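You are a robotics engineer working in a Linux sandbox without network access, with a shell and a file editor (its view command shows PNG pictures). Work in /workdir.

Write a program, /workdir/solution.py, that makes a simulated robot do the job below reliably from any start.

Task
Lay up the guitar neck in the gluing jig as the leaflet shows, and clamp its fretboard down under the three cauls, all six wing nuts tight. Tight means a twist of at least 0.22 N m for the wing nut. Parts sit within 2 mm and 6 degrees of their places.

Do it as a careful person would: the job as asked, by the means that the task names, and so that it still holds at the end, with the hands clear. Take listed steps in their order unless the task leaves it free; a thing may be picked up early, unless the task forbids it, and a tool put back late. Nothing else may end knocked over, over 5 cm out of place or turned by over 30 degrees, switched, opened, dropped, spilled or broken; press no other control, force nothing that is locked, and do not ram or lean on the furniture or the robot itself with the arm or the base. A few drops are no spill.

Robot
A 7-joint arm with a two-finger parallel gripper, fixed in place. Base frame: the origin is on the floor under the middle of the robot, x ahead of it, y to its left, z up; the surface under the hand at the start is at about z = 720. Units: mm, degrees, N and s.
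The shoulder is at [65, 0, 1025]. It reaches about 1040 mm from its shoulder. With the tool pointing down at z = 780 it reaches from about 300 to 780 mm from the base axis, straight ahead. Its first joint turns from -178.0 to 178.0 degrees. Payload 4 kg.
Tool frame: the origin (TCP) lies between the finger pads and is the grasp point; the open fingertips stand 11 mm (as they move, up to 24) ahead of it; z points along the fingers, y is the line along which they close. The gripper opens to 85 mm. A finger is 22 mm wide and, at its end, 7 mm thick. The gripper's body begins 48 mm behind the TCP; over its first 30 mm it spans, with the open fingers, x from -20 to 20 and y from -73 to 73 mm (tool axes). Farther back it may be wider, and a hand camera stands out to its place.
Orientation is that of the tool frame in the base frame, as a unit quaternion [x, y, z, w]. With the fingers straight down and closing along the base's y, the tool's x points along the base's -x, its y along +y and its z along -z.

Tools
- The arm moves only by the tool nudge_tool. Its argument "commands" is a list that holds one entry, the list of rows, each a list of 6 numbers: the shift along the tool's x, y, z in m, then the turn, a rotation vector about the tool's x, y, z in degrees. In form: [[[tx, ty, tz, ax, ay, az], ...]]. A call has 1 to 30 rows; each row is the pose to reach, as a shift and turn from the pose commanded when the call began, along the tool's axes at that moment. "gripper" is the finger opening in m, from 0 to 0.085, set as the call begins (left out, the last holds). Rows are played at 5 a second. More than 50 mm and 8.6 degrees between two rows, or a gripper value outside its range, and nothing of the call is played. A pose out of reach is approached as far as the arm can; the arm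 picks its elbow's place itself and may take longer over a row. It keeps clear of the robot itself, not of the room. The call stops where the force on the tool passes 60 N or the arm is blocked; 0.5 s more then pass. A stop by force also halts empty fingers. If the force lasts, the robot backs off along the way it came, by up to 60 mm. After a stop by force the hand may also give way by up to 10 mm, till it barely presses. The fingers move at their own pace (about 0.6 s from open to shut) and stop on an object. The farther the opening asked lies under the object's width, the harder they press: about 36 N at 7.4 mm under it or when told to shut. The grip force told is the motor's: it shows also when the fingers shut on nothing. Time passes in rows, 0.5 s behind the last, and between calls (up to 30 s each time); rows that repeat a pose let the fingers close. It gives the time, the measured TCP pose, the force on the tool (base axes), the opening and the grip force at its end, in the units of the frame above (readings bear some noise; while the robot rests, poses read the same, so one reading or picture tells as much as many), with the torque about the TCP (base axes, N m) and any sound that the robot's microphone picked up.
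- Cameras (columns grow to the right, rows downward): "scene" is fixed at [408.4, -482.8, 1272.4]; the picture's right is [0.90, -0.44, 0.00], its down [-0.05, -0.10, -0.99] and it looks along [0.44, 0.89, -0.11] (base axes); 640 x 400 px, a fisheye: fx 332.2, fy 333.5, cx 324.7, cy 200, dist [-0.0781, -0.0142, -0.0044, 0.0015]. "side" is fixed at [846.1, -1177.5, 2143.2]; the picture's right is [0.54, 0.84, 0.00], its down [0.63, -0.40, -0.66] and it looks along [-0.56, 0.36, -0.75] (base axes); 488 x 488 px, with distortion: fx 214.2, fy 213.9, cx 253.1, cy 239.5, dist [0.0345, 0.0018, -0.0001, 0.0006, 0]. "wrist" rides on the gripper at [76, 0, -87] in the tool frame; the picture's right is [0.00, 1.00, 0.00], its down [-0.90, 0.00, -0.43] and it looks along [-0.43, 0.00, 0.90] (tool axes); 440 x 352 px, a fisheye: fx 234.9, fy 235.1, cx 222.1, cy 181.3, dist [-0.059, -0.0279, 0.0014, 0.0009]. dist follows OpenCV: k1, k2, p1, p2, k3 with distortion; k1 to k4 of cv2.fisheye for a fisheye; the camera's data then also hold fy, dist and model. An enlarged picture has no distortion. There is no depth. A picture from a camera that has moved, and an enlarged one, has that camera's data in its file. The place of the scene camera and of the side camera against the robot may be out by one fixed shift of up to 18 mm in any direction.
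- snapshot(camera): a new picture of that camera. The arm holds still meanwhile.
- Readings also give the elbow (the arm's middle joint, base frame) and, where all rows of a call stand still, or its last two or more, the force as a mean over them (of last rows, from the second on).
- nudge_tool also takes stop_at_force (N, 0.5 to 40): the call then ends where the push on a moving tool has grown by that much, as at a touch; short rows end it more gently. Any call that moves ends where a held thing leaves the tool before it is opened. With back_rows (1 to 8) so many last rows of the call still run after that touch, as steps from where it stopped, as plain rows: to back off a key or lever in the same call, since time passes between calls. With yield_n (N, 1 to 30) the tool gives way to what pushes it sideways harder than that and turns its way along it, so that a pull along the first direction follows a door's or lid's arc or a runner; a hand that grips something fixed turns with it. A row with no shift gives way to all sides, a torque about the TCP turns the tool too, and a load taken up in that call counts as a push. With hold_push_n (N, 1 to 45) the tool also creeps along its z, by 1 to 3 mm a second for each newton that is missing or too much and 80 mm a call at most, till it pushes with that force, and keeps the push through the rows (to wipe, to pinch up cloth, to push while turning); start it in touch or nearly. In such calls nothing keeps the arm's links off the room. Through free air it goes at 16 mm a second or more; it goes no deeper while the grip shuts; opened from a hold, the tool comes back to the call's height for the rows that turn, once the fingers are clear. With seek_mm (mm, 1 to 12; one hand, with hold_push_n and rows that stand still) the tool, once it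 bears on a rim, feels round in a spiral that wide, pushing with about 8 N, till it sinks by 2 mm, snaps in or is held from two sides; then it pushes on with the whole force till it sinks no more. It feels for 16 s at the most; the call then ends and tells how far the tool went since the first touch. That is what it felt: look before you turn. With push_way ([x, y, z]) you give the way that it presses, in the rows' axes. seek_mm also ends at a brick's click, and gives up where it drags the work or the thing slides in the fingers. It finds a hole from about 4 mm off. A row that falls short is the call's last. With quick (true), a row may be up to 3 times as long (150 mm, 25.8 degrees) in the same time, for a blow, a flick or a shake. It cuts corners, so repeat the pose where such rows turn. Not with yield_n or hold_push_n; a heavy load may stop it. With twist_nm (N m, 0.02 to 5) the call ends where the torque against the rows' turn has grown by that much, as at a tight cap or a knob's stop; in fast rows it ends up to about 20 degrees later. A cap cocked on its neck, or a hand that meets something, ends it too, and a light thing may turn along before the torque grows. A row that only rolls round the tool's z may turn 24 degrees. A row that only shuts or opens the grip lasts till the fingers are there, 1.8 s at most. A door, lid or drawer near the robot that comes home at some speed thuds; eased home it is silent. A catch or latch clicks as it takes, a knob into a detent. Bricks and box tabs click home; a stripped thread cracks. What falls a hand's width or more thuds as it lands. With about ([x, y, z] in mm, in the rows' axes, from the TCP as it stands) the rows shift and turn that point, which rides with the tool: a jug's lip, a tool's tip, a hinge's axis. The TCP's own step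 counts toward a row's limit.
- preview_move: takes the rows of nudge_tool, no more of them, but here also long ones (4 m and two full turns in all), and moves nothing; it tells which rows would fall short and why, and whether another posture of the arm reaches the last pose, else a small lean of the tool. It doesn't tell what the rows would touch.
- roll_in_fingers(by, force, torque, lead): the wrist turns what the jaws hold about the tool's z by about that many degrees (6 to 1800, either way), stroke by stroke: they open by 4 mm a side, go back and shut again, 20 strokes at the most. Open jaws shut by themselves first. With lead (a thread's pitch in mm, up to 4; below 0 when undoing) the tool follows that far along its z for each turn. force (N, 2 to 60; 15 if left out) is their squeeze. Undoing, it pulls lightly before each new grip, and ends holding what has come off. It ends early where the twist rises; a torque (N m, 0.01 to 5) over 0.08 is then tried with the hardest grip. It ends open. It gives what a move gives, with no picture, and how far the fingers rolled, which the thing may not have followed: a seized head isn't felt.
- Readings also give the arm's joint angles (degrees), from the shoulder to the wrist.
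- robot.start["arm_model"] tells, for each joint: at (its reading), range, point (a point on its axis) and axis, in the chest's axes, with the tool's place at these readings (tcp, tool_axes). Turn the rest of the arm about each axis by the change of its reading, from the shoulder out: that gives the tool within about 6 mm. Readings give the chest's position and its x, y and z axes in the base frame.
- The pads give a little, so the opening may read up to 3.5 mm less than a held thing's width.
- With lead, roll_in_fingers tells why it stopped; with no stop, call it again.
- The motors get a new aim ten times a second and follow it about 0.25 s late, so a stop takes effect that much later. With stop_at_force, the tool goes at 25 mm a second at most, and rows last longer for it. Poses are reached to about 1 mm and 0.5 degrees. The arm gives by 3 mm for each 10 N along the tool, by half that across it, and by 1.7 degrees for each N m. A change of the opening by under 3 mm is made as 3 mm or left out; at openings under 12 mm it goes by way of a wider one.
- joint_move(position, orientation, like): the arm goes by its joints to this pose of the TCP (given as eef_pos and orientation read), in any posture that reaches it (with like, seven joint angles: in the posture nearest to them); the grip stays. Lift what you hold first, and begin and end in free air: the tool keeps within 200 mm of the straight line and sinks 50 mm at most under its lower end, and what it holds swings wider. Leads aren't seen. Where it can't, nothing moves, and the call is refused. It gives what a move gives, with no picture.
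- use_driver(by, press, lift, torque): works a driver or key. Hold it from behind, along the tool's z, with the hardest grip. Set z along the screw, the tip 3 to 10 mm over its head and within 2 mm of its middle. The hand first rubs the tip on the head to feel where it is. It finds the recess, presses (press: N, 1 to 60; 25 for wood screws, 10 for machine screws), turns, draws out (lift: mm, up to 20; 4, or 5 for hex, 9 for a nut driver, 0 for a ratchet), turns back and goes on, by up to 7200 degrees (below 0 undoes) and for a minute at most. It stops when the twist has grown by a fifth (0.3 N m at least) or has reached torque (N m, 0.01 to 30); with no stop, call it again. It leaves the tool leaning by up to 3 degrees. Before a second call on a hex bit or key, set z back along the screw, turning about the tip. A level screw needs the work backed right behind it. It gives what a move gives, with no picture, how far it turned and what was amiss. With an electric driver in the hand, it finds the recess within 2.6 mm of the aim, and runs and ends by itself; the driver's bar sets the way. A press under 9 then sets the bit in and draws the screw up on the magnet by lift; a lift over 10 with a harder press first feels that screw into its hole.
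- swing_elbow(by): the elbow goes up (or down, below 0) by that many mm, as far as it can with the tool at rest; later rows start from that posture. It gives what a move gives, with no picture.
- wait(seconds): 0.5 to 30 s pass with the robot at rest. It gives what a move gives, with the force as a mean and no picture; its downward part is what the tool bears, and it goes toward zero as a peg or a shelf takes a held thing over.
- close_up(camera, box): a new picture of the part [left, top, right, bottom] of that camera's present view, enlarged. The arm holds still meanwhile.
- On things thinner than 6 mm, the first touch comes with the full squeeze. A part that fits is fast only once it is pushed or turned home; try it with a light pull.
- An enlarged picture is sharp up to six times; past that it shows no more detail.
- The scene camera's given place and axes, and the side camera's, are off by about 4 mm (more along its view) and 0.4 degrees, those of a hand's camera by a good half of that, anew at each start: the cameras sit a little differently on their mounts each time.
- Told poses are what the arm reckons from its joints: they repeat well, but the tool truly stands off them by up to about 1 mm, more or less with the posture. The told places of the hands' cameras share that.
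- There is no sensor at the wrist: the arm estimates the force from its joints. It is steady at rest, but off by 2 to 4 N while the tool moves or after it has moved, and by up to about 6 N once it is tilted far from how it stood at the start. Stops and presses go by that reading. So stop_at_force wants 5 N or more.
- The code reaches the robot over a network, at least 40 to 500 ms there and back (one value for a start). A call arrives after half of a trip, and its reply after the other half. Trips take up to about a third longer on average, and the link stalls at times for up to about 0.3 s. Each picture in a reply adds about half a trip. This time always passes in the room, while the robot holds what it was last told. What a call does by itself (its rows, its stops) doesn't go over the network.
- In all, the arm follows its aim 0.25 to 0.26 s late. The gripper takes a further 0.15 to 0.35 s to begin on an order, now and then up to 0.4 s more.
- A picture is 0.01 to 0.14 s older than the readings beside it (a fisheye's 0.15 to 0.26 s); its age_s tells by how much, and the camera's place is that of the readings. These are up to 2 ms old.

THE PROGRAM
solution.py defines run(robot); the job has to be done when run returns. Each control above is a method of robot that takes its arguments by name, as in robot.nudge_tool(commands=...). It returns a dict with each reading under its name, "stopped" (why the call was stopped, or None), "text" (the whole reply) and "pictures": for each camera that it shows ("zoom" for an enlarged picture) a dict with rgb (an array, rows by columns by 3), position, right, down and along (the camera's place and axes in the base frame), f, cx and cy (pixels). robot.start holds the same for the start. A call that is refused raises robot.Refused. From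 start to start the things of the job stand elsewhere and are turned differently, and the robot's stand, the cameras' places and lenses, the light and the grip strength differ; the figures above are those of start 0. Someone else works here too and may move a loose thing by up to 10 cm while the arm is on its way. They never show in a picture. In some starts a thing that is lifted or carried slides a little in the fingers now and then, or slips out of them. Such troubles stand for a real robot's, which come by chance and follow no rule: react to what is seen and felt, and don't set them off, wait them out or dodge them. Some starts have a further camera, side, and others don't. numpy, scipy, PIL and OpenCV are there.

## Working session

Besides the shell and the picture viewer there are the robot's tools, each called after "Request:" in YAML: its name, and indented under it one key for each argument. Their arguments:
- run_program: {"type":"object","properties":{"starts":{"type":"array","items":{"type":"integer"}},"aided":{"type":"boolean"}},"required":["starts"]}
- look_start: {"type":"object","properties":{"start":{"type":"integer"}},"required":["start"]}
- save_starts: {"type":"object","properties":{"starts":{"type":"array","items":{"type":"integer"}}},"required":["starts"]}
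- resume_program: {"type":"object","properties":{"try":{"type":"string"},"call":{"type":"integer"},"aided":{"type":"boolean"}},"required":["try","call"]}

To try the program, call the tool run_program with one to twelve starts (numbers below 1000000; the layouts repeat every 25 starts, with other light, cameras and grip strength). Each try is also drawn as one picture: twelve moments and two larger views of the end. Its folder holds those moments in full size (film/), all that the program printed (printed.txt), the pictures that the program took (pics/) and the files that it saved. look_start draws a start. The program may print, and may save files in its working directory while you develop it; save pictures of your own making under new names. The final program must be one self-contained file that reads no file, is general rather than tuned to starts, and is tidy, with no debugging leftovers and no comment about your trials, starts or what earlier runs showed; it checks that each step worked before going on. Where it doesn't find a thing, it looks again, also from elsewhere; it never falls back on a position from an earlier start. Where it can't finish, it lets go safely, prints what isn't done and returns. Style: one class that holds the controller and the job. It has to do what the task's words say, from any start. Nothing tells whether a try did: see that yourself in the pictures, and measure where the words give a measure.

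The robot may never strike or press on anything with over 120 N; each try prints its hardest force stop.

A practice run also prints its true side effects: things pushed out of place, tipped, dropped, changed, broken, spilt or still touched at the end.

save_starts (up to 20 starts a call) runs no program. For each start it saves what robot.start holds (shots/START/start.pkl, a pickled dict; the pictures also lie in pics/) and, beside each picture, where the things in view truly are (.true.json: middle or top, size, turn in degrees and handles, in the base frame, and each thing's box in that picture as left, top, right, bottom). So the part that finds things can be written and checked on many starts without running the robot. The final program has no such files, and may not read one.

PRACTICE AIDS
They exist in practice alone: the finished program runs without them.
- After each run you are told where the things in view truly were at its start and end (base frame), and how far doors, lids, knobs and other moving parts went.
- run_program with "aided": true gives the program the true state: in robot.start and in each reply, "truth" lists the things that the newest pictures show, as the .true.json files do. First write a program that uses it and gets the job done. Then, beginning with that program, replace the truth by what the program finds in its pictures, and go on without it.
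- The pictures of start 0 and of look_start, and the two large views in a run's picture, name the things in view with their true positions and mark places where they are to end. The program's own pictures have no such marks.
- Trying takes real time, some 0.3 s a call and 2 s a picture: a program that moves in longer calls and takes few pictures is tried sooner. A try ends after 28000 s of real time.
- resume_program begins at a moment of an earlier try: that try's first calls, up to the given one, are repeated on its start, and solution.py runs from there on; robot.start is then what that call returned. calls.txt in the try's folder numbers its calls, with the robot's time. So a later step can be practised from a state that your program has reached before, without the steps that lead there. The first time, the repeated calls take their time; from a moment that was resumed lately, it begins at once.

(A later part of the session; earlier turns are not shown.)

Request:
run_program:
  starts: [0,1,7,8]
  aided: true

```text
start 0: the program ran to its end; ended at 1186 s after 520 calls; force stops 0; side effects: none; picture: runs/024_start0/film.png
truly, at the start (base frame, mm): truss rod middle [316.0, 358.0, 733.0], turned -45.0 degrees; carbon strip middle [340.0, 382.0, 733.0], turned -45.0 degrees; carbon strip middle [364.0, 407.0, 733.0], turned -45.0 degrees; slotted fretboard middle [277.0, 319.0, 731.0], turned -45.0 degrees; bone nut middle [574.0, 91.0, 726.0], turned -114.0 degrees; cork-faced caul middle [554.0, 14.0, 729.0], turned 42.0 degrees; cork-faced caul middle [536.0, 155.0, 729.0], turned -26.0 degrees; cork-faced caul middle [668.0, 133.0, 729.0], turned 85.0 degrees; wing nut middle [216.0, 589.0, 727.0], turned -43.0 degrees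; wing nut middle [186.0, 574.0, 727.0], turned -74.0 degrees; wing nut middle [9.0, 744.0, 727.0], turned -24.0 degrees; wing nut middle [48.0, 678.0, 727.0], turned -17.0 degrees; wing nut middle [-15.0, 605.0, 727.0], turned -32.0 degrees; wing nut middle [137.0, 751.0, 727.0], turned 84.0 degrees
truly, at the end (base frame, mm): truss rod middle [483.0, 424.0, 755.0], turned -45.0 degrees; carbon strip middle [482.0, 405.0, 755.0], turned -45.0 degrees; carbon strip middle [503.0, 424.0, 755.0], turned -45.0 degrees; slotted fretboard middle [491.0, 416.0, 763.0], turned -45.0 degrees; bone nut middle [326.0, 580.0, 763.0], turned -45.0 degrees; cork-faced caul middle [605.0, 302.0, 775.0], turned 135.0 degrees; cork-faced caul middle [485.0, 422.0, 775.0], turned -45.0 degrees; cork-faced caul middle [365.0, 542.0, 775.0], turned 135.0 degrees; wing nut middle [216.0, 589.0, 727.0], turned -43.0 degrees; wing nut middle [398.0, 575.0, 795.0], turned 172.0 degrees; wing nut middle [342.0, 383.0, 730.0], turned 22.0 degrees; wing nut middle [332.0, 508.0, 795.0], turned -8.0 degrees; leaflet middle [576.0, 630.0, 853.0], turned -41.0 degrees
truly, parts that move: tool box lid turns from 0 (shut) to 105 (open) degrees: -0 at the start, -0 to -0 on the way, -0 at the end; right tool box catch turns from 0 (shut) to 100 (open) degrees: -0 at the start, -0 to -0 on the way, -0 at the end
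[385] the wing nut slipped out of the fingers.
[431] the wing nut slipped out of the fingers.
[462] the wing nut slipped out of the fingers.
[492] the arm did not reach its goal.
[520] the arm did not reach its goal.
[520] FAILED a wing nut

start 1: the program ran to its end; ended at 1012 s after 499 calls; force stops 0; side effects: none; picture: runs/024_start1/film.png
truly, at the start (base frame, mm): truss rod middle [352.0, 394.0, 733.0], turned -45.0 degrees; carbon strip middle [376.0, 418.0, 733.0], turned -45.0 degrees; carbon strip middle [400.0, 442.0, 733.0], turned -45.0 degrees; slotted fretboard middle [312.0, 354.0, 731.0], turned -45.0 degrees; bone nut middle [545.0, 199.0, 726.0], turned 89.0 degrees; cork-faced caul middle [667.0, 92.0, 729.0], turned -44.0 degrees; cork-faced caul middle [575.0, 142.0, 729.0], turned 141.0 degrees; cork-faced caul middle [632.0, 126.0, 729.0], turned -49.0 degrees; wing nut middle [86.0, 553.0, 728.0], turned -146.0 degrees; wing nut middle [321.0, 541.0, 728.0], turned -57.0 degrees; wing nut middle [211.0, 802.0, 727.0], turned 9.0 degrees; wing nut middle [82.0, 715.0, 727.0], turned -61.0 degrees; wing nut middle [134.0, 627.0, 729.0], turned -20.0 degrees; wing nut middle [154.0, 716.0, 727.0], turned 176.0 degrees
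truly, at the end (base frame, mm): truss rod middle [518.0, 459.0, 755.0], turned -45.0 degrees; carbon strip middle [517.0, 440.0, 755.0], turned -45.0 degrees; carbon strip middle [537.0, 459.0, 755.0], turned -45.0 degrees; slotted fretboard middle [526.0, 451.0, 763.0], turned -45.0 degrees; bone nut middle [361.0, 614.0, 763.0], turned 135.0 degrees; cork-faced caul middle [640.0, 336.0, 775.0], turned -45.0 degrees; cork-faced caul middle [400.0, 577.0, 775.0], turned 135.0 degrees; cork-faced caul middle [521.0, 457.0, 775.0], turned -45.0 degrees; wing nut middle [301.0, 374.0, 728.0], turned -115.0 degrees; wing nut middle [321.0, 541.0, 728.0], turned -57.0 degrees; wing nut middle [211.0, 802.0, 727.0], turned 9.0 degrees; wing nut middle [325.0, 361.0, 731.0], turned -108.0 degrees; wing nut middle [134.0, 627.0, 729.0], turned -20.0 degrees; wing nut middle [434.0, 610.0, 795.0], turned -25.0 degrees
truly, parts that move: tool box lid turns from 0 (shut) to 105 (open) degrees: -0 at the start, -0 to -0 on the way, -0 at the end; right tool box catch turns from 0 (shut) to 100 (open) degrees: -0 at the start, -0 to -0 on the way, -0 at the end
[159] the caul is no longer where it was.
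[335] the fingers did not shut on the wing nut.
[362] the fingers did not shut on the wing nut.
[445] the arm did not reach its goal.
[472] the arm did not reach its goal.
[499] the arm did not reach its goal.
[499] FAILED a wing nut

start 7: the program ran to its end; ended at 2335 s after 1020 calls; force stops 3, the hardest at 60 N; side effects: neck caul2 is still touched; picture: runs/024_start7/film.png
truly, at the start (base frame, mm): truss rod middle [493.0, 182.0, 733.0], turned -45.0 degrees; carbon strip middle [517.0, 206.0, 733.0], turned -45.0 degrees; carbon strip middle [485.0, 30.0, 725.0], turned -42.0 degrees; slotted fretboard middle [453.0, 142.0, 731.0], turned -45.0 degrees; bone nut middle [868.0, -34.0, 726.0], turned 4.0 degrees; cork-faced caul middle [747.0, 30.0, 729.0], turned -143.0 degrees; cork-faced caul middle [710.0, -66.0, 729.0], turned -46.0 degrees; cork-faced caul middle [784.0, -97.0, 729.0], turned -45.0 degrees; wing nut middle [204.0, 318.0, 727.0], turned -106.0 degrees; wing nut middle [163.0, 539.0, 727.0], turned 37.0 degrees; wing nut middle [345.0, 414.0, 727.0], turned 55.0 degrees; wing nut middle [116.0, 508.0, 727.0], turned 36.0 degrees; wing nut middle [379.0, 609.0, 727.0], turned -107.0 degrees; wing nut middle [88.0, 434.0, 727.0], turned -28.0 degrees
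truly, at the end (base frame, mm): truss rod middle [660.0, 247.0, 755.0], turned -45.0 degrees; carbon strip middle [679.0, 248.0, 755.0], turned -45.0 degrees; carbon strip middle [659.0, 228.0, 755.0], turned -45.0 degrees; slotted fretboard middle [668.0, 239.0, 763.0], turned -45.0 degrees; bone nut middle [508.0, 409.0, 763.0], turned -45.0 degrees; cork-faced caul middle [662.0, 244.0, 775.0], turned -45.0 degrees; cork-faced caul middle [542.0, 364.0, 775.0], turned -45.0 degrees; cork-faced caul middle [783.0, 125.0, 776.0], turned -44.0 degrees; wing nut middle [815.0, 158.0, 795.0], turned -27.0 degrees; wing nut middle [575.0, 398.0, 795.0], turned 66.0 degrees; wing nut middle [554.0, 164.0, 730.0], turned -170.0 degrees; wing nut middle [695.0, 278.0, 795.0], turned 24.0 degrees; wing nut middle [629.0, 211.0, 795.0], turned -159.0 degrees; wing nut middle [508.0, 332.0, 795.0], turned -20.0 degrees; leaflet middle [810.0, 390.0, 853.0], turned -45.0 degrees
truly, parts that move: tool box lid turns from 0 (shut) to 105 (open) degrees: -0 at the start, -0 to -0 on the way, -0 at the end
[77]   [77] INHAND carbon strip [0.2 0.6 4.7] tilt 0
[143]   [143] INHAND bone nut [2.4 0.4 1.1] tilt 0
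[231]   [231] INHAND wing nut [-3.3  0.8  0.9] tilt 1
[318]   [318] INHAND wing nut [-1.   1.5  2.5] tilt 0
[331] the fingers did not shut on the wing nut.
[358] the fingers did not shut on the wing nut.
[482] the hand was held back as it rose.
[521] the wing nut slipped out of the fingers.
[617]   [617] INHAND wing nut [ 2.7 -0.1  0.1] tilt 0
[730] the hand was held back as it rose.
[753] the hand was held back as it rose.
[793]   [793] INHAND wing nut [ 3.2 -0.1 -1.3] tilt 1
[885]   [885] INHAND wing nut [5.4 0.2 0.9] tilt 9
[937] the arm did not reach its goal.
[961] the arm did not reach its goal.
[967] the arm did not reach its goal.
[991] the arm did not reach its goal.
[1020] the arm did not reach its goal.
[1020] FAILED a wing nut

start 8: the program ran to its end; ended at 2651 s after 995 calls; force stops 0; side effects: none; picture: runs/024_start8/film.png
truly, at the start (base frame, mm): truss rod middle [477.0, 130.0, 733.0], turned -90.0 degrees; carbon strip middle [511.0, 130.0, 733.0], turned -90.0 degrees; carbon strip middle [545.0, 130.0, 733.0], turned -90.0 degrees; slotted fretboard middle [421.0, 130.0, 731.0], turned -90.0 degrees; bone nut middle [572.0, 78.0, 726.0], turned 167.0 degrees; cork-faced caul middle [500.0, -170.0, 729.0], turned 77.0 degrees; cork-faced caul middle [426.0, -280.0, 729.0], turned -169.0 degrees; cork-faced caul middle [568.0, -270.0, 729.0], turned 78.0 degrees; wing nut middle [527.0, 357.0, 727.0], turned 47.0 degrees; wing nut middle [398.0, 443.0, 727.0], turned 93.0 degrees; wing nut middle [574.0, 593.0, 727.0], turned -78.0 degrees; wing nut middle [516.0, 562.0, 727.0], turned -17.0 degrees; wing nut middle [353.0, 374.0, 727.0], turned 93.0 degrees; wing nut middle [590.0, 496.0, 727.0], turned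 -132.0 degrees
truly, at the end (base frame, mm): truss rod middle [641.0, 58.0, 755.0], turned -90.0 degrees; carbon strip middle [627.0, 45.0, 755.0], turned -90.0 degrees; carbon strip middle [655.0, 45.0, 755.0], turned -90.0 degrees; slotted fretboard middle [641.0, 47.0, 763.0], turned -90.0 degrees; cork-faced caul middle [641.0, 54.0, 775.0], turned 90.0 degrees; cork-faced caul middle [640.0, -116.0, 775.0], turned -90.0 degrees; cork-faced caul middle [641.0, 224.0, 775.0], turned 90.0 degrees; wing nut middle [688.0, 55.0, 795.0], turned -88.0 degrees; wing nut middle [594.0, 55.0, 795.0], turned -36.0 degrees; wing nut middle [688.0, -115.0, 795.0], turned -34.0 degrees; wing nut middle [594.0, 225.0, 795.0], turned -39.0 degrees; wing nut middle [688.0, 225.0, 795.0], turned -73.0 degrees; wing nut middle [594.0, -115.0, 795.0], turned -57.0 degrees; leaflet middle [859.0, 159.0, 853.0], turned -99.0 degrees
truly, parts that move: right tool box catch turns from 0 (shut) to 100 (open) degrees: -0 at the start, -0 to -0 on the way, -0 at the end; tool box lid turns from 0 (shut) to 105 (open) degrees: -0 at the start, -0 to -0 on the way, -0 at the end
[162]   [162] INHAND bone nut [ 0.1 -2.1 -3.2] tilt 0
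[174] the fingers did not shut on the bone nut.
[202] the bone nut slipped out of the fingers.
[231]   [231] INHAND bone nut [-0.3  0.9  0.7] tilt 179
[303]   [303] INHAND wing nut [-2.8 -0.6  1.3] tilt 0
[368]   [368] INHAND wing nut [-2.8 -0.2 -0.5] tilt 1
[498]   [498] INHAND wing nut [-0.2 -0.2  2.8] tilt 1
[512] the wing nut slipped out of the fingers.
[624]   [624] INHAND wing nut [-0.3 -1.1  2. ] tilt 11
[759]   [759] INHAND wing nut [-2.3 -0.8 -0. ] tilt 2
[818]   [818] INHAND wing nut [2.8 3.1 0.3] tilt 1
[834] the wing nut slipped out of the fingers.
[995] DONE
```

```bash
cd /workdir; ls; wc -l src/*.py dev/*.py; ls runs | tail -20
```

```text
__pycache__
dev
pics
runs
scan
shots
solution.py
src
start0
   127 src/a_head.py
   188 src/b_shapes.py
   119 src/b_world.py
   213 src/c_arm.py
    86 src/d_fit.py
    77 src/d_jig.py
   220 src/e_parts.py
    91 src/f_plan.py
    90 src/g_handle.py
   109 src/h_job.py
   113 src/i_nuts.py
    42 src/j_work.py
   121 dev/base.py
    11 dev/data.py
     6 dev/ed.py
    20 dev/exp_a.py
    38 dev/exp_b.py
    39 dev/exp_c.py
    20 dev/exp_d.py
    22 dev/exp_data.py
    18 dev/exp_e.py
    21 dev/geo.py
    72 dev/harness.py
    21 dev/lay.py
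     3 dev/mkstate.py
    16 dev/mont.py
    31 dev/off.py
    14 dev/pk.py
     1 dev/state.py
    30 dev/t1.py
     9 dev/t10.py
    11 dev/t11.py
    29 dev/t12.py
    14 dev/t13.py
     8 dev/t14.py
     7 dev/t15.py
    15 dev/t16.py
    10 dev/t17.py
    10 dev/t2.py
    18 dev/t3.py
    27 dev/t4.py
    20 dev/t5.py
     9 dev/t6.py
    21 dev/t7.py
     7 dev/t8.py
    17 dev/t9.py
  2211 total
012_start8
012_start9
013_start0
014_start0
014_start7
015_start0
015_start3
015_start7
016_start3
017_start3
018_start3
019_start3
020_start3
021_start3
022_start3
023_start3
024_start0
024_start1
024_start7
024_start8
```

```bash
cd /workdir; cat src/a_head.py src/b_shapes.py src/b_world.py
```

```text
"""Lays up a guitar neck in its gluing jig and clamps the fretboard under three cauls.

Lengths are in mm, angles in degrees, poses are 4 x 4 matrices. The jig's frame has its origin on
the bench between the middle studs, x toward the heel, y toward the leaflet and z up. Once the jig
is found, all poses are in that frame.
"""
from functools import lru_cache
from itertools import product
from types import SimpleNamespace

import cv2
import numpy as np
from scipy import ndimage
from scipy.spatial.transform import Rotation

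BENCH_Z = 720.0
TRAVEL_Z = 135.0

# The jig.
BASE_TOP, NECK_TOP, HEAD_TOP, BOARD_TOP, CAUL_TOP, STUD_TOP = 16.0, 40.0, 41.0, 46.0, 65.0, 80.0
BASE_X, BASE_Y = (-405.5, 250.0), 61.0
NECK_X = (-221.35, 236.85)
CAUL_X, STUD_Y = (-170.0, 0.0, 170.0), 47.0
STUDS = [(x, y) for x in CAUL_X for y in (-STUD_Y, STUD_Y)]
PINS = [(-207.1, 12.0), (223.0, 12.0)]
HEADSTOCK = [(-228.9, 22.6), (-247.3, 24.2), (-274.7, 34.7), (-370.9, 38.7), (-381.6, 20.4), (-387.2, 0.0)]

# The wing nuts: the height of a nut's foot where the thread begins, the fingers' opening astride its wings,
# and the twists in N m at which running down and tightening end.
THREAD_TOP, PITCH, FORK, ROLL_LIMIT = 72.4, 1.25, 19.0, 135.0
RUNNING_TWIST, TIGHT_TWIST = 0.35, 0.6

BENCH = (-700.0, 415.0, -290.0, 300.0)
LEAFLET = (-310.0, 250.0, 85.0)
CABINET_X = -665.0
MAP_CORNER, MAP_SIZE = np.array([-900.0, -500.0]), (900, 1500)
MARGINS, MARGIN_COSTS = (6, 4, 2, 1), np.array([0, 0.25, 1, 2.5])

# Colours, as the logarithm of red, green and blue over the bench's.
COLOURS = {'bench': (0.0, 0.0, 0.0), 'teal': (-0.3, 0.17, 0.24), 'cream': (0.35, 0.2, 0.13),
           'brown': (-0.11, -0.37, -0.56)}


def move(x=0.0, y=0.0, z=0.0):
    pose = np.eye(4)
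    pose[:3, 3] = x, y, z
    return pose


def turn(x=0.0, y=0.0, z=0.0):
    """The pose that turns by a rotation vector."""
    pose = np.eye(4)
    pose[:3, :3] = cv2.Rodrigues(np.radians([x, y, z]))[0]
    return pose


def from_step(step):
    return move(*step[:3]) @ turn(*step[3:])


def to_step(pose):
    return np.r_[pose[:3, 3], Rotation.from_matrix(pose[:3, :3]).as_rotvec(degrees=True)]


def inverse(pose):
    return np.linalg.inv(pose)


def apply(pose, points):
    return np.asarray(points, float) @ pose[:3, :3].T + pose[:3, 3]


def heading(vector):
    return np.degrees(np.arctan2(vector[1], vector[0]))


def wrap(angle, period=360.0):
    return (angle + period / 2) % period - period / 2


def tool_pose(place, side, lean=0.0):
    """Fingers down at a place, the camera on the given side and the fingers leaning toward it."""
    return move(*place) @ turn(z=side) @ turn(x=180) @ turn(y=lean)


def tip_length(opening):
    """How far the fingertips stand ahead of the TCP."""
    return 11 + 0.95 * (np.sqrt(57.15 ** 2 - (opening / 2 - 4.9) ** 2) - 43.04)


def to_pixels(picture, points):
    """The pixels at which points in the camera's own axes show."""
    depth = np.maximum(points[..., 2:], 1e-3)
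    flat = points[..., :2] / depth
    if 'dist' in picture:
        radius = np.linalg.norm(flat, axis=-1, keepdims=True) + 1e-9
        angle = np.arctan(radius)
        bent = angle * (1 + sum(k * angle ** (2 * i + 2) for i, k in enumerate(picture['dist'])))
        flat = np.where(angle < 1.0, flat * bent / radius, 1e3)
    return flat * [picture['f'], picture.get('fy', picture['f'])] + [picture['cx'], picture['cy']]


def sample(image, pixels):
    """An image's values at an array of pixels; NaN outside it."""
    pixels = np.clip(pixels, -1e3, 1e4).astype(np.float32)
    return cv2.remap(image, pixels, None, cv2.INTER_LINEAR, borderValue=[np.nan] * 4)


def grid(xs, ys, z=0.0):
    x, y = np.meshgrid(xs, ys)
    return np.stack([x, y, np.full(x.shape, z)], axis=-1)


def filled(outlines, shape):
    """A mask of the convex hulls of some sets of pixels."""
    mask = np.zeros(shape, np.uint8)
    for pixels in outlines:
        cv2.fillConvexPoly(mask, cv2.convexHull(np.round(np.clip(pixels, -2e4, 2e4) * 16).astype(np.int32)), 1, shift=4)
    return mask > 0


def camera_pose(picture):
    pose = move(*picture['position'])
    pose[:3, :3] = Rotation.from_matrix(np.c_[picture['right'], picture['down'], picture['along']]).as_matrix()
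    return pose


def prism(outline, bottom, top):
    return np.array([(x, y, z) for z in (bottom, top) for x, y in outline], float)


def rectangle(x0, x1, y0, y1):
    return [(x0, y0), (x1, y0), (x1, y1), (x0, y1)]


def circle(x, y, radius, corners=16):
    angles = np.arange(corners) * 2 * np.pi / corners
    return list(zip(x + radius * np.cos(angles), y + radius * np.sin(angles)))


def marks(chain, z=None, spacing=2.0, closed=True):
    """Points along a chain of corners, each with a second one just ahead. The inside is on the left."""
    corners = np.array([(x, y, z) for x, y in chain]) if z is not None else chain
    pairs = []
    for a, b in zip(corners, np.roll(corners, -1, axis=0)[:len(corners) - (not closed)]):
        length = np.linalg.norm(b - a) + 1e-9
        count = int(np.ceil(length / spacing))
        points = a + (b - a) * (np.arange(count)[:, None] + 0.5) / count
        pairs.append(np.stack([points, points + (b - a) / length * 0.1], axis=1))
    return np.concatenate(pairs)


def neck_half_width(x):
    return 26.7 + 0.0132 * x


def neck_marks():
    """The edges of the bare neck's bright top."""
    head, heel = NECK_X
    rim = [(head, -neck_half_width(head)), (heel, -neck_half_width(heel)),
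           (heel, neck_half_width(heel)), (head, neck_half_width(head))]
    half = [(-214.65, 5.05), (-193.85, 5.05), (-193.85, 3.43), (208.05, 3.43)]
    chains = [rim, half + [(x, -y) for x, y in half[::-1]]]
    chains += [rectangle(-180.9, 200.85, y - 2.73, y + 2.73)[::-1] for y in (-14, 14)]
    pairs = np.concatenate([marks(chain, NECK_TOP, 1.0) for chain in chains])
    across = abs(pairs[:, 1, 1] - pairs[:, 0, 1]) > 0.05
    return pairs[across | (np.arange(len(pairs)) % 6 == 0)]


def hand_slices(opening):
    """A finger's cross-sections from its tip back: z, half width, inner and outer y."""
    tip, inner = tip_length(opening), opening / 2
    return [(tip - back, half, inner, inner + thick) for back, half, thick in
            ((0, 11, 7.5), (14, 11, 7.5), (24, 14, 16), (43, 16, 31), (62, 20, 32))]


def block(length, width, bottom, top):
    return prism(rectangle(-length / 2, length / 2, -width / 2, width / 2), bottom, top)


def wing_nut_pieces():
    outline = [(6.3, 9.0), (7.0, 1.75), (13.0, 4.3), (18.6, 11.7), (18.9, 16.9), (15.4, 20.0), (10.1, 17.0)]
    wings = [np.array([(x, sign * y, z) for x in (-1.5, 1.5) for y, z in outline]) for sign in (-1, 1)]
    return [prism(circle(0, 0, 7.25), 0, 9)] + wings


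class Kind(SimpleNamespace):
    __eq__, __hash__ = object.__eq__, object.__hash__


def kind(name, count, pieces, rests, bite, offsets=(0,), faces=False):
    """A sort of part: its convex pieces, and the turns in which it may lie.

    The fingers close along its y, at one of the offsets from its middle, with their tips as far under
    its top as the bite. Where faces is set, pictures show the upper face better than the whole outline.
    """
    corners = np.vstack(pieces)
    skin = np.vstack([marks(ring, spacing=1.0)[:, 0] for piece in pieces for ring in np.split(piece, 2)])
    return Kind(name=name, count=count, pieces=pieces, corners=corners, skin=skin, size=np.ptp(corners, axis=0),
                middle=(corners.min(axis=0) + corners.max(axis=0)) / 2, rests=[turn(*rest) for rest in rests],
                bite=bite, offsets=offsets, faces=faces)


ROD = kind('truss rod', 1, [block(402, 6.2, 0, 9)], [(0, 0, 0)], 4.5, (-20, -35, -50, 0, 25, 45))
STRIP = kind('carbon strip', 2, [block(380, 4.9, 0, 9)], [(0, 0, 0)], 4.5, (0, -20, 20, -38, 38, -60, 60))
BOARD = kind('fretboard', 1, [prism([(-229, -22), (229, -28), (229, 28), (-229, 22)], 0, 6)], [(0, 0, 0)], 4.8,
             (12, 20, 28, 40, -36, -50))
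BONE = kind('bone nut', 1, [block(44, 6, 0, 12)], [(0, 0, 0), (90, 0, 0)], 5.0, (0, -4, 4, -8, 8, -11, 11, -13, 13), faces=True)
CAUL = kind('caul', 3, [block(118, 22, 0, 19)], [(0, 0, 0)], 11.0, (0, -10, 10, -25, 25, -40, 40), faces=True)
NUT = kind('wing nut', 6, wing_nut_pieces(), [(0, 90, 0), (0, 118, 0), (0, 0, 0)], 13.0, (0, -4, 4, -8, 8))
WING_TIPS = (0, 0, 14)
KINDS = (BOARD, ROD, STRIP, CAUL, NUT, BONE)


def ramp(values, low, high):
    return np.clip((values - low) / (high - low), 0, 1)


def likeness(sort, light, red, yellow):
    """How much pixels look like a part, from their brightness, red over green and green over blue."""
    if sort is ROD:
        return ramp(-yellow, 0.14, 0.48)
    if sort is STRIP:
        grey = ramp(red, -0.05, 0.0) * ramp(-red, -0.26, -0.18) * ramp(yellow, -0.35, -0.24) * ramp(-yellow, -0.03, 0.04)
        return ramp(red - yellow, 0.04, 0.16) * grey * ramp(-light, -0.25, 0.15)
    if sort is BOARD:
        return ramp(red, 0.06, 0.28) * ramp(-yellow, -0.17, -0.08)
    if sort is BONE:
        return ramp(light + red, 0.03, 0.42) * ramp(-yellow, -0.14, -0.04) * ramp(red, -0.1, 0.02)
    if sort is CAUL:
        return ramp(light + red, -0.1, 0.35) * ramp(red, 0.02, 0.16) * ramp(-yellow, -0.5, -0.35)
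    return ramp(yellow, 0.2, 0.5)


def shown_pieces(sort, pose):
    """The pieces whose outline a picture from above shows."""
    if not sort.faces:
        return sort.pieces
    return [sort.corners[np.argsort(apply(pose, sort.corners)[:, 2])[4:]]]


def silhouette(pieces, view, pose):
    """Marks round the outline of convex pieces that stand at a pose before the camera."""
    pixels = [to_pixels(view.picture, apply(pose, piece)).astype(np.float32) for piece in pieces]
    orders = [cv2.convexHull(corners, clockwise=True, returnPoints=False).ravel() for corners in pixels]
    spacing = 1.0 if np.ptp(pieces[0], axis=0).max() < 60 else 2.0
    outline = []
    for index, (piece, order) in enumerate(zip(pieces, orders)):
        pairs = marks(piece[order], spacing=spacing)
        for other in range(len(pieces)):
            if other != index:
                hull = pixels[other][orders[other]]
                places = to_pixels(view.picture, apply(pose, pairs[:, 0]))
                pairs = pairs[np.array([cv2.pointPolygonTest(hull, tuple(place), True) < -2 for place in places], bool)]
        outline.append(pairs)
    return np.concatenate(outline)


def resting(sort, rest, x, y, yaw, floor):
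    """The pose of a part that lies with its middle over a place."""
    pose = turn(z=yaw) @ rest @ move(*-sort.middle)
    return move(x, y, floor - apply(pose, sort.corners)[:, 2].min()) @ pose


def centre(part):
    return apply(part.pose, part.kind.middle)


def bottom(part):
    return apply(part.pose, part.kind.corners)[:, 2].min()


def upright(part):
    return part.pose[2, 2] > 0.9


def level_axes(part):
    """Axes in a part's middle with z up, and x along a bar or y along a wing nut's wings."""
    yaw = heading(part.pose[:3, 1]) - 90 if part.kind is NUT else heading(part.pose[:3, 0])
    return move(*centre(part)) @ turn(z=yaw)


def ring_template(mask, gap, width, yaw=None):
    """A filter that gives the mean inside a mask less the mean in a ring round it.

    With the yaw of an oblong mask, the ring's two short ends count as much as its long sides.
    """
    distance = ndimage.distance_transform_edt(~mask)
    zones = [(distance > gap) & (distance <= gap + width)]
    if yaw is not None:
        span = np.arange(len(mask)) - len(mask) // 2
        across = abs(apply(turn(z=-yaw), grid(span, span))[..., 1])
        ends = across <= across[mask].max()
        zones = [zones[0] & ends, zones[0] & ~ends]
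    return (mask / mask.sum() - np.mean([zone / zone.sum() for zone in zones], axis=0)).astype(np.float32)


def covers(part, points, margin):
    """Which points lie within a part's outline from above, widened by a margin."""
    axes = level_axes(part)
    extent = abs(apply(inverse(axes) @ part.pose, part.kind.corners)[:, :2]).max(axis=0)
    return (abs(apply(inverse(axes), points)[..., :2]) < extent + margin).all(axis=-1)


def on_jig(points):
    return (points[..., 0] > BASE_X[0]) & (points[..., 0] < BASE_X[1]) & (abs(points[..., 1]) < BASE_Y)


def on_bench(points, margin):
    """Which points lie over the bench, widened by a margin, but not over the leaflet."""
    x, y = points[..., 0], points[..., 1]
    leaflet = (y > LEAFLET[2]) & (x > LEAFLET[0]) & (x < LEAFLET[1])
    return (x > BENCH[0] - margin) & (x < BENCH[1] + margin) & (y > BENCH[2] - margin) & (y < BENCH[3]) & ~leaflet


def fixtures():
    """The outlines and heights of what is fixed on the bench."""
    head, heel = NECK_X
    shapes = [(rectangle(*BASE_X, -BASE_Y, BASE_Y), BASE_TOP), (rectangle(-336, -315, -BASE_Y, BASE_Y), 44),
              (HEADSTOCK + [(x, -y) for x, y in HEADSTOCK[::-1]], HEAD_TOP),
              ([(x, sign * neck_half_width(x)) for x, sign in ((head, -1), (heel, -1), (heel, 1), (head, 1))], NECK_TOP),
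              (rectangle(-438.7, -346.3, -240.7, -112.7), 2), (rectangle(-900, CABINET_X, -250, 400), 300)]
    shapes += [(circle(x, y, 4), STUD_TOP) for x, y in STUDS]
    shapes += [(circle(x, y, radius), top) for x in (-424.6, -360) for y in (-128, -177, -226.6) for radius, top in ((7, 4), (3, 8))]
    shapes += [(rectangle(x - 8, x + 8, -252, -82), 8) for x in (-225.5, 75)]
    shapes += [(rectangle(x - 8, x + 8, y - 9, y + 9), 13) for x in (-225.5, 75) for y in (-147.5, -113.5)]
    return shapes + [(rectangle(*LEAFLET[:2], LEAFLET[2] + back, 400), 15 + 1.4 * back) for back in range(0, 200, 10)]


def height_map(parts):
    """The height of the fixtures and of some parts, for each square millimetre of the bench."""
    shapes = fixtures()
    for corners in (apply(part.pose, piece) for part in parts for piece in part.kind.pieces):
        shapes.append((cv2.convexHull(corners[:, :2].astype(np.float32))[:, 0], corners[:, 2].max()))
    heights = np.zeros(MAP_SIZE, np.float32)
    for outline, top in sorted(shapes, key=lambda shape: shape[1]):
        cv2.fillPoly(heights, [np.round((outline - MAP_CORNER) * 16).astype(np.int32)], float(top), shift=4)
    return heights


def height_at(heights, points):
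    cells = np.clip(np.round(points[..., :2] - MAP_CORNER).astype(int), 0, np.subtract(MAP_SIZE[::-1], 1))
    return heights[..., cells[..., 1], cells[..., 0]]


def widened(heights):
    """A height map for each margin, with everything on it wider by that margin."""
    return np.array([cv2.dilate(heights, cv2.getStructuringElement(cv2.MORPH_ELLIPSE, (2 * margin + 1,) * 2))
                     for margin in MARGINS])


@lru_cache(maxsize=None)
def hand_points(narrow, wide):
    """Points on the hand's outside, while its fingers go from one opening to another."""
    rings = []
    for opening in (narrow, wide):
        slices = np.array(hand_slices(opening))[::-1]
        for z in slices[-1, 0] - np.r_[0:24:3, 24:70:6]:
            half, inner, outer = (np.interp(z, slices[:, 0], column) for column in slices.T[1:])
            rings += [marks(rectangle(-half, half, sign * inner, sign * outer), z, 3.0) for sign in (-1, 1)]
    reach = min(wide / 2 + 38, 73)
    solids = [(rectangle(-20, 20, -reach, reach), -48, -78), (circle(0, 0, 46), -78, -360),
              (rectangle(58, 93, -16, 16), -79, -120), (rectangle(40, 90, -46, 46), -135, -185),
              (rectangle(-72, -37, -22, 22), -110, -165)]
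    rings += [marks(outline, z, 7.0) for outline, front, back in solids for z in np.linspace(front, back, (front - back) // 12 + 2)]
    return np.concatenate(rings)[:, 0]


FINGERTIPS = np.array([(x, y, tip_length(0)) for x in (-11, 11) for y in (-7.5, 7.5)])


def fingertip_pose(place, side, lean):
    """The tool's pose with the lowest part of its shut fingertips at a place."""
    pose = tool_pose((0, 0, 0), side, lean)
    corners = apply(pose, FINGERTIPS)
    return move(*place - corners[corners[:, 2] < corners[:, 2].min() + 0.1].mean(axis=0)) @ pose


def grasp_poses(part, closings):
    """Poses of the hand round a part, with the fingers closing at some angles to the part's y."""
    sort = part.kind
    lying_nut = sort is NUT and not upright(part)
    rolls = (0, -10, 10, -18, 18) if sort is CAUL else (0,)
    leans = (0, -10, 10, -20, 20, -30, 30, -40, 40, 50, 60) if sort in (NUT, BONE) else (0, -8, 8, -16, 16, -25, 25)
    for closing, offset in product(closings, sort.offsets):
        axes = level_axes(part) @ turn(z=closing)
        skin = apply(inverse(axes) @ part.pose, sort.skin)
        middle = offset + (apply(inverse(axes) @ part.pose, WING_TIPS)[0] if lying_nut and not closing else 0)
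        between = skin[abs(skin[:, 0] - middle) < 11]
        if not len(between):
            continue
        low, high = between.min(axis=0), between.max(axis=0)
        for side, lean, roll in product((0, 180), leans, rolls):
            pose = tool_pose((0, 0, 0), side, lean) @ turn(x=roll)
            width = high[1] - low[1]
            tips = apply(pose, [(x, y * width / 2, tip_length(width)) for x in (-11, 11) for y in (-1, 1)])
            x, y, _ = tips.mean(axis=0)
            if lean:
                x = tips[tips[:, 2].argmin(), 0] + np.sign(pose[0, 2]) * np.clip(80 / abs(lean), 1.5, 11)
            depth = max(high[2] - (30 if lying_nut or closing else sort.bite + abs(roll) / 2), low[2] + 0.4)
            pose = axes @ move(middle - x, (low[1] + high[1]) / 2 - y, depth - tips[:, 2].min()) @ pose
            cost = abs(lean) / 30 + abs(roll) / 8 + abs(offset - sort.offsets[0]) / min(sort.size[0], 80) + bool(closing % 90)
            yield SimpleNamespace(pose=pose, width=width, cost=cost, closing=closing, offset=offset, roll=roll,
                                  square=not roll and closing in ((0, 90) if sort is BONE else (0,)))


def pinch(part, pose, width):
    """How the pads of a hand at a pose meet a part: its width between them, and how far within their
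    rims it touches. That depth is 0 where the two touches do not face each other."""
    skin = apply(inverse(pose) @ part.pose, part.kind.skin)
    within = np.minimum(11 - abs(skin[:, 0]), tip_length(width) - skin[:, 2])
    if (within > 1).sum() < 4:
        return width, 0.0
    low, high = skin[within > 0, 1].min(), skin[within > 0, 1].max()
    sides = [(abs(skin[:, 1] - y) < 1) & (within > 0.8) for y in (low, high)]
    if not all(side.any() for side in sides) or abs(low + high) > 4 or high - low < 4:
        return width, 0.0
    skew = np.linalg.norm(skin[sides[0], None, ::2] - skin[sides[1], ::2], axis=-1).min()
    return high - low, min(within[side].max() for side in sides) * (skew < 0.37 * (high - low))


def fork_play(opening):
    """How far fingers astride a wing nut turn before they meet its wings."""
    return heading((11, opening / 2)) - 7.5


def search(spacing, reach, yaw=0.0):
    """Offsets in x, y and yaw round an aim, the nearest first."""
    steps = range(-4, 5)
    offsets = [(spacing * (i + j / 2), spacing * j * 0.866, yaw * k) for i in steps for j in steps for k in ((0, -1, 1) if yaw else (0,))]
    distance = [np.linalg.norm([x, y, spacing * 1.2 * bool(turned)]) for x, y, turned in offsets]
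    return [offsets[index] for index in np.argsort(distance, kind='stable') if distance[index] <= reach]
```

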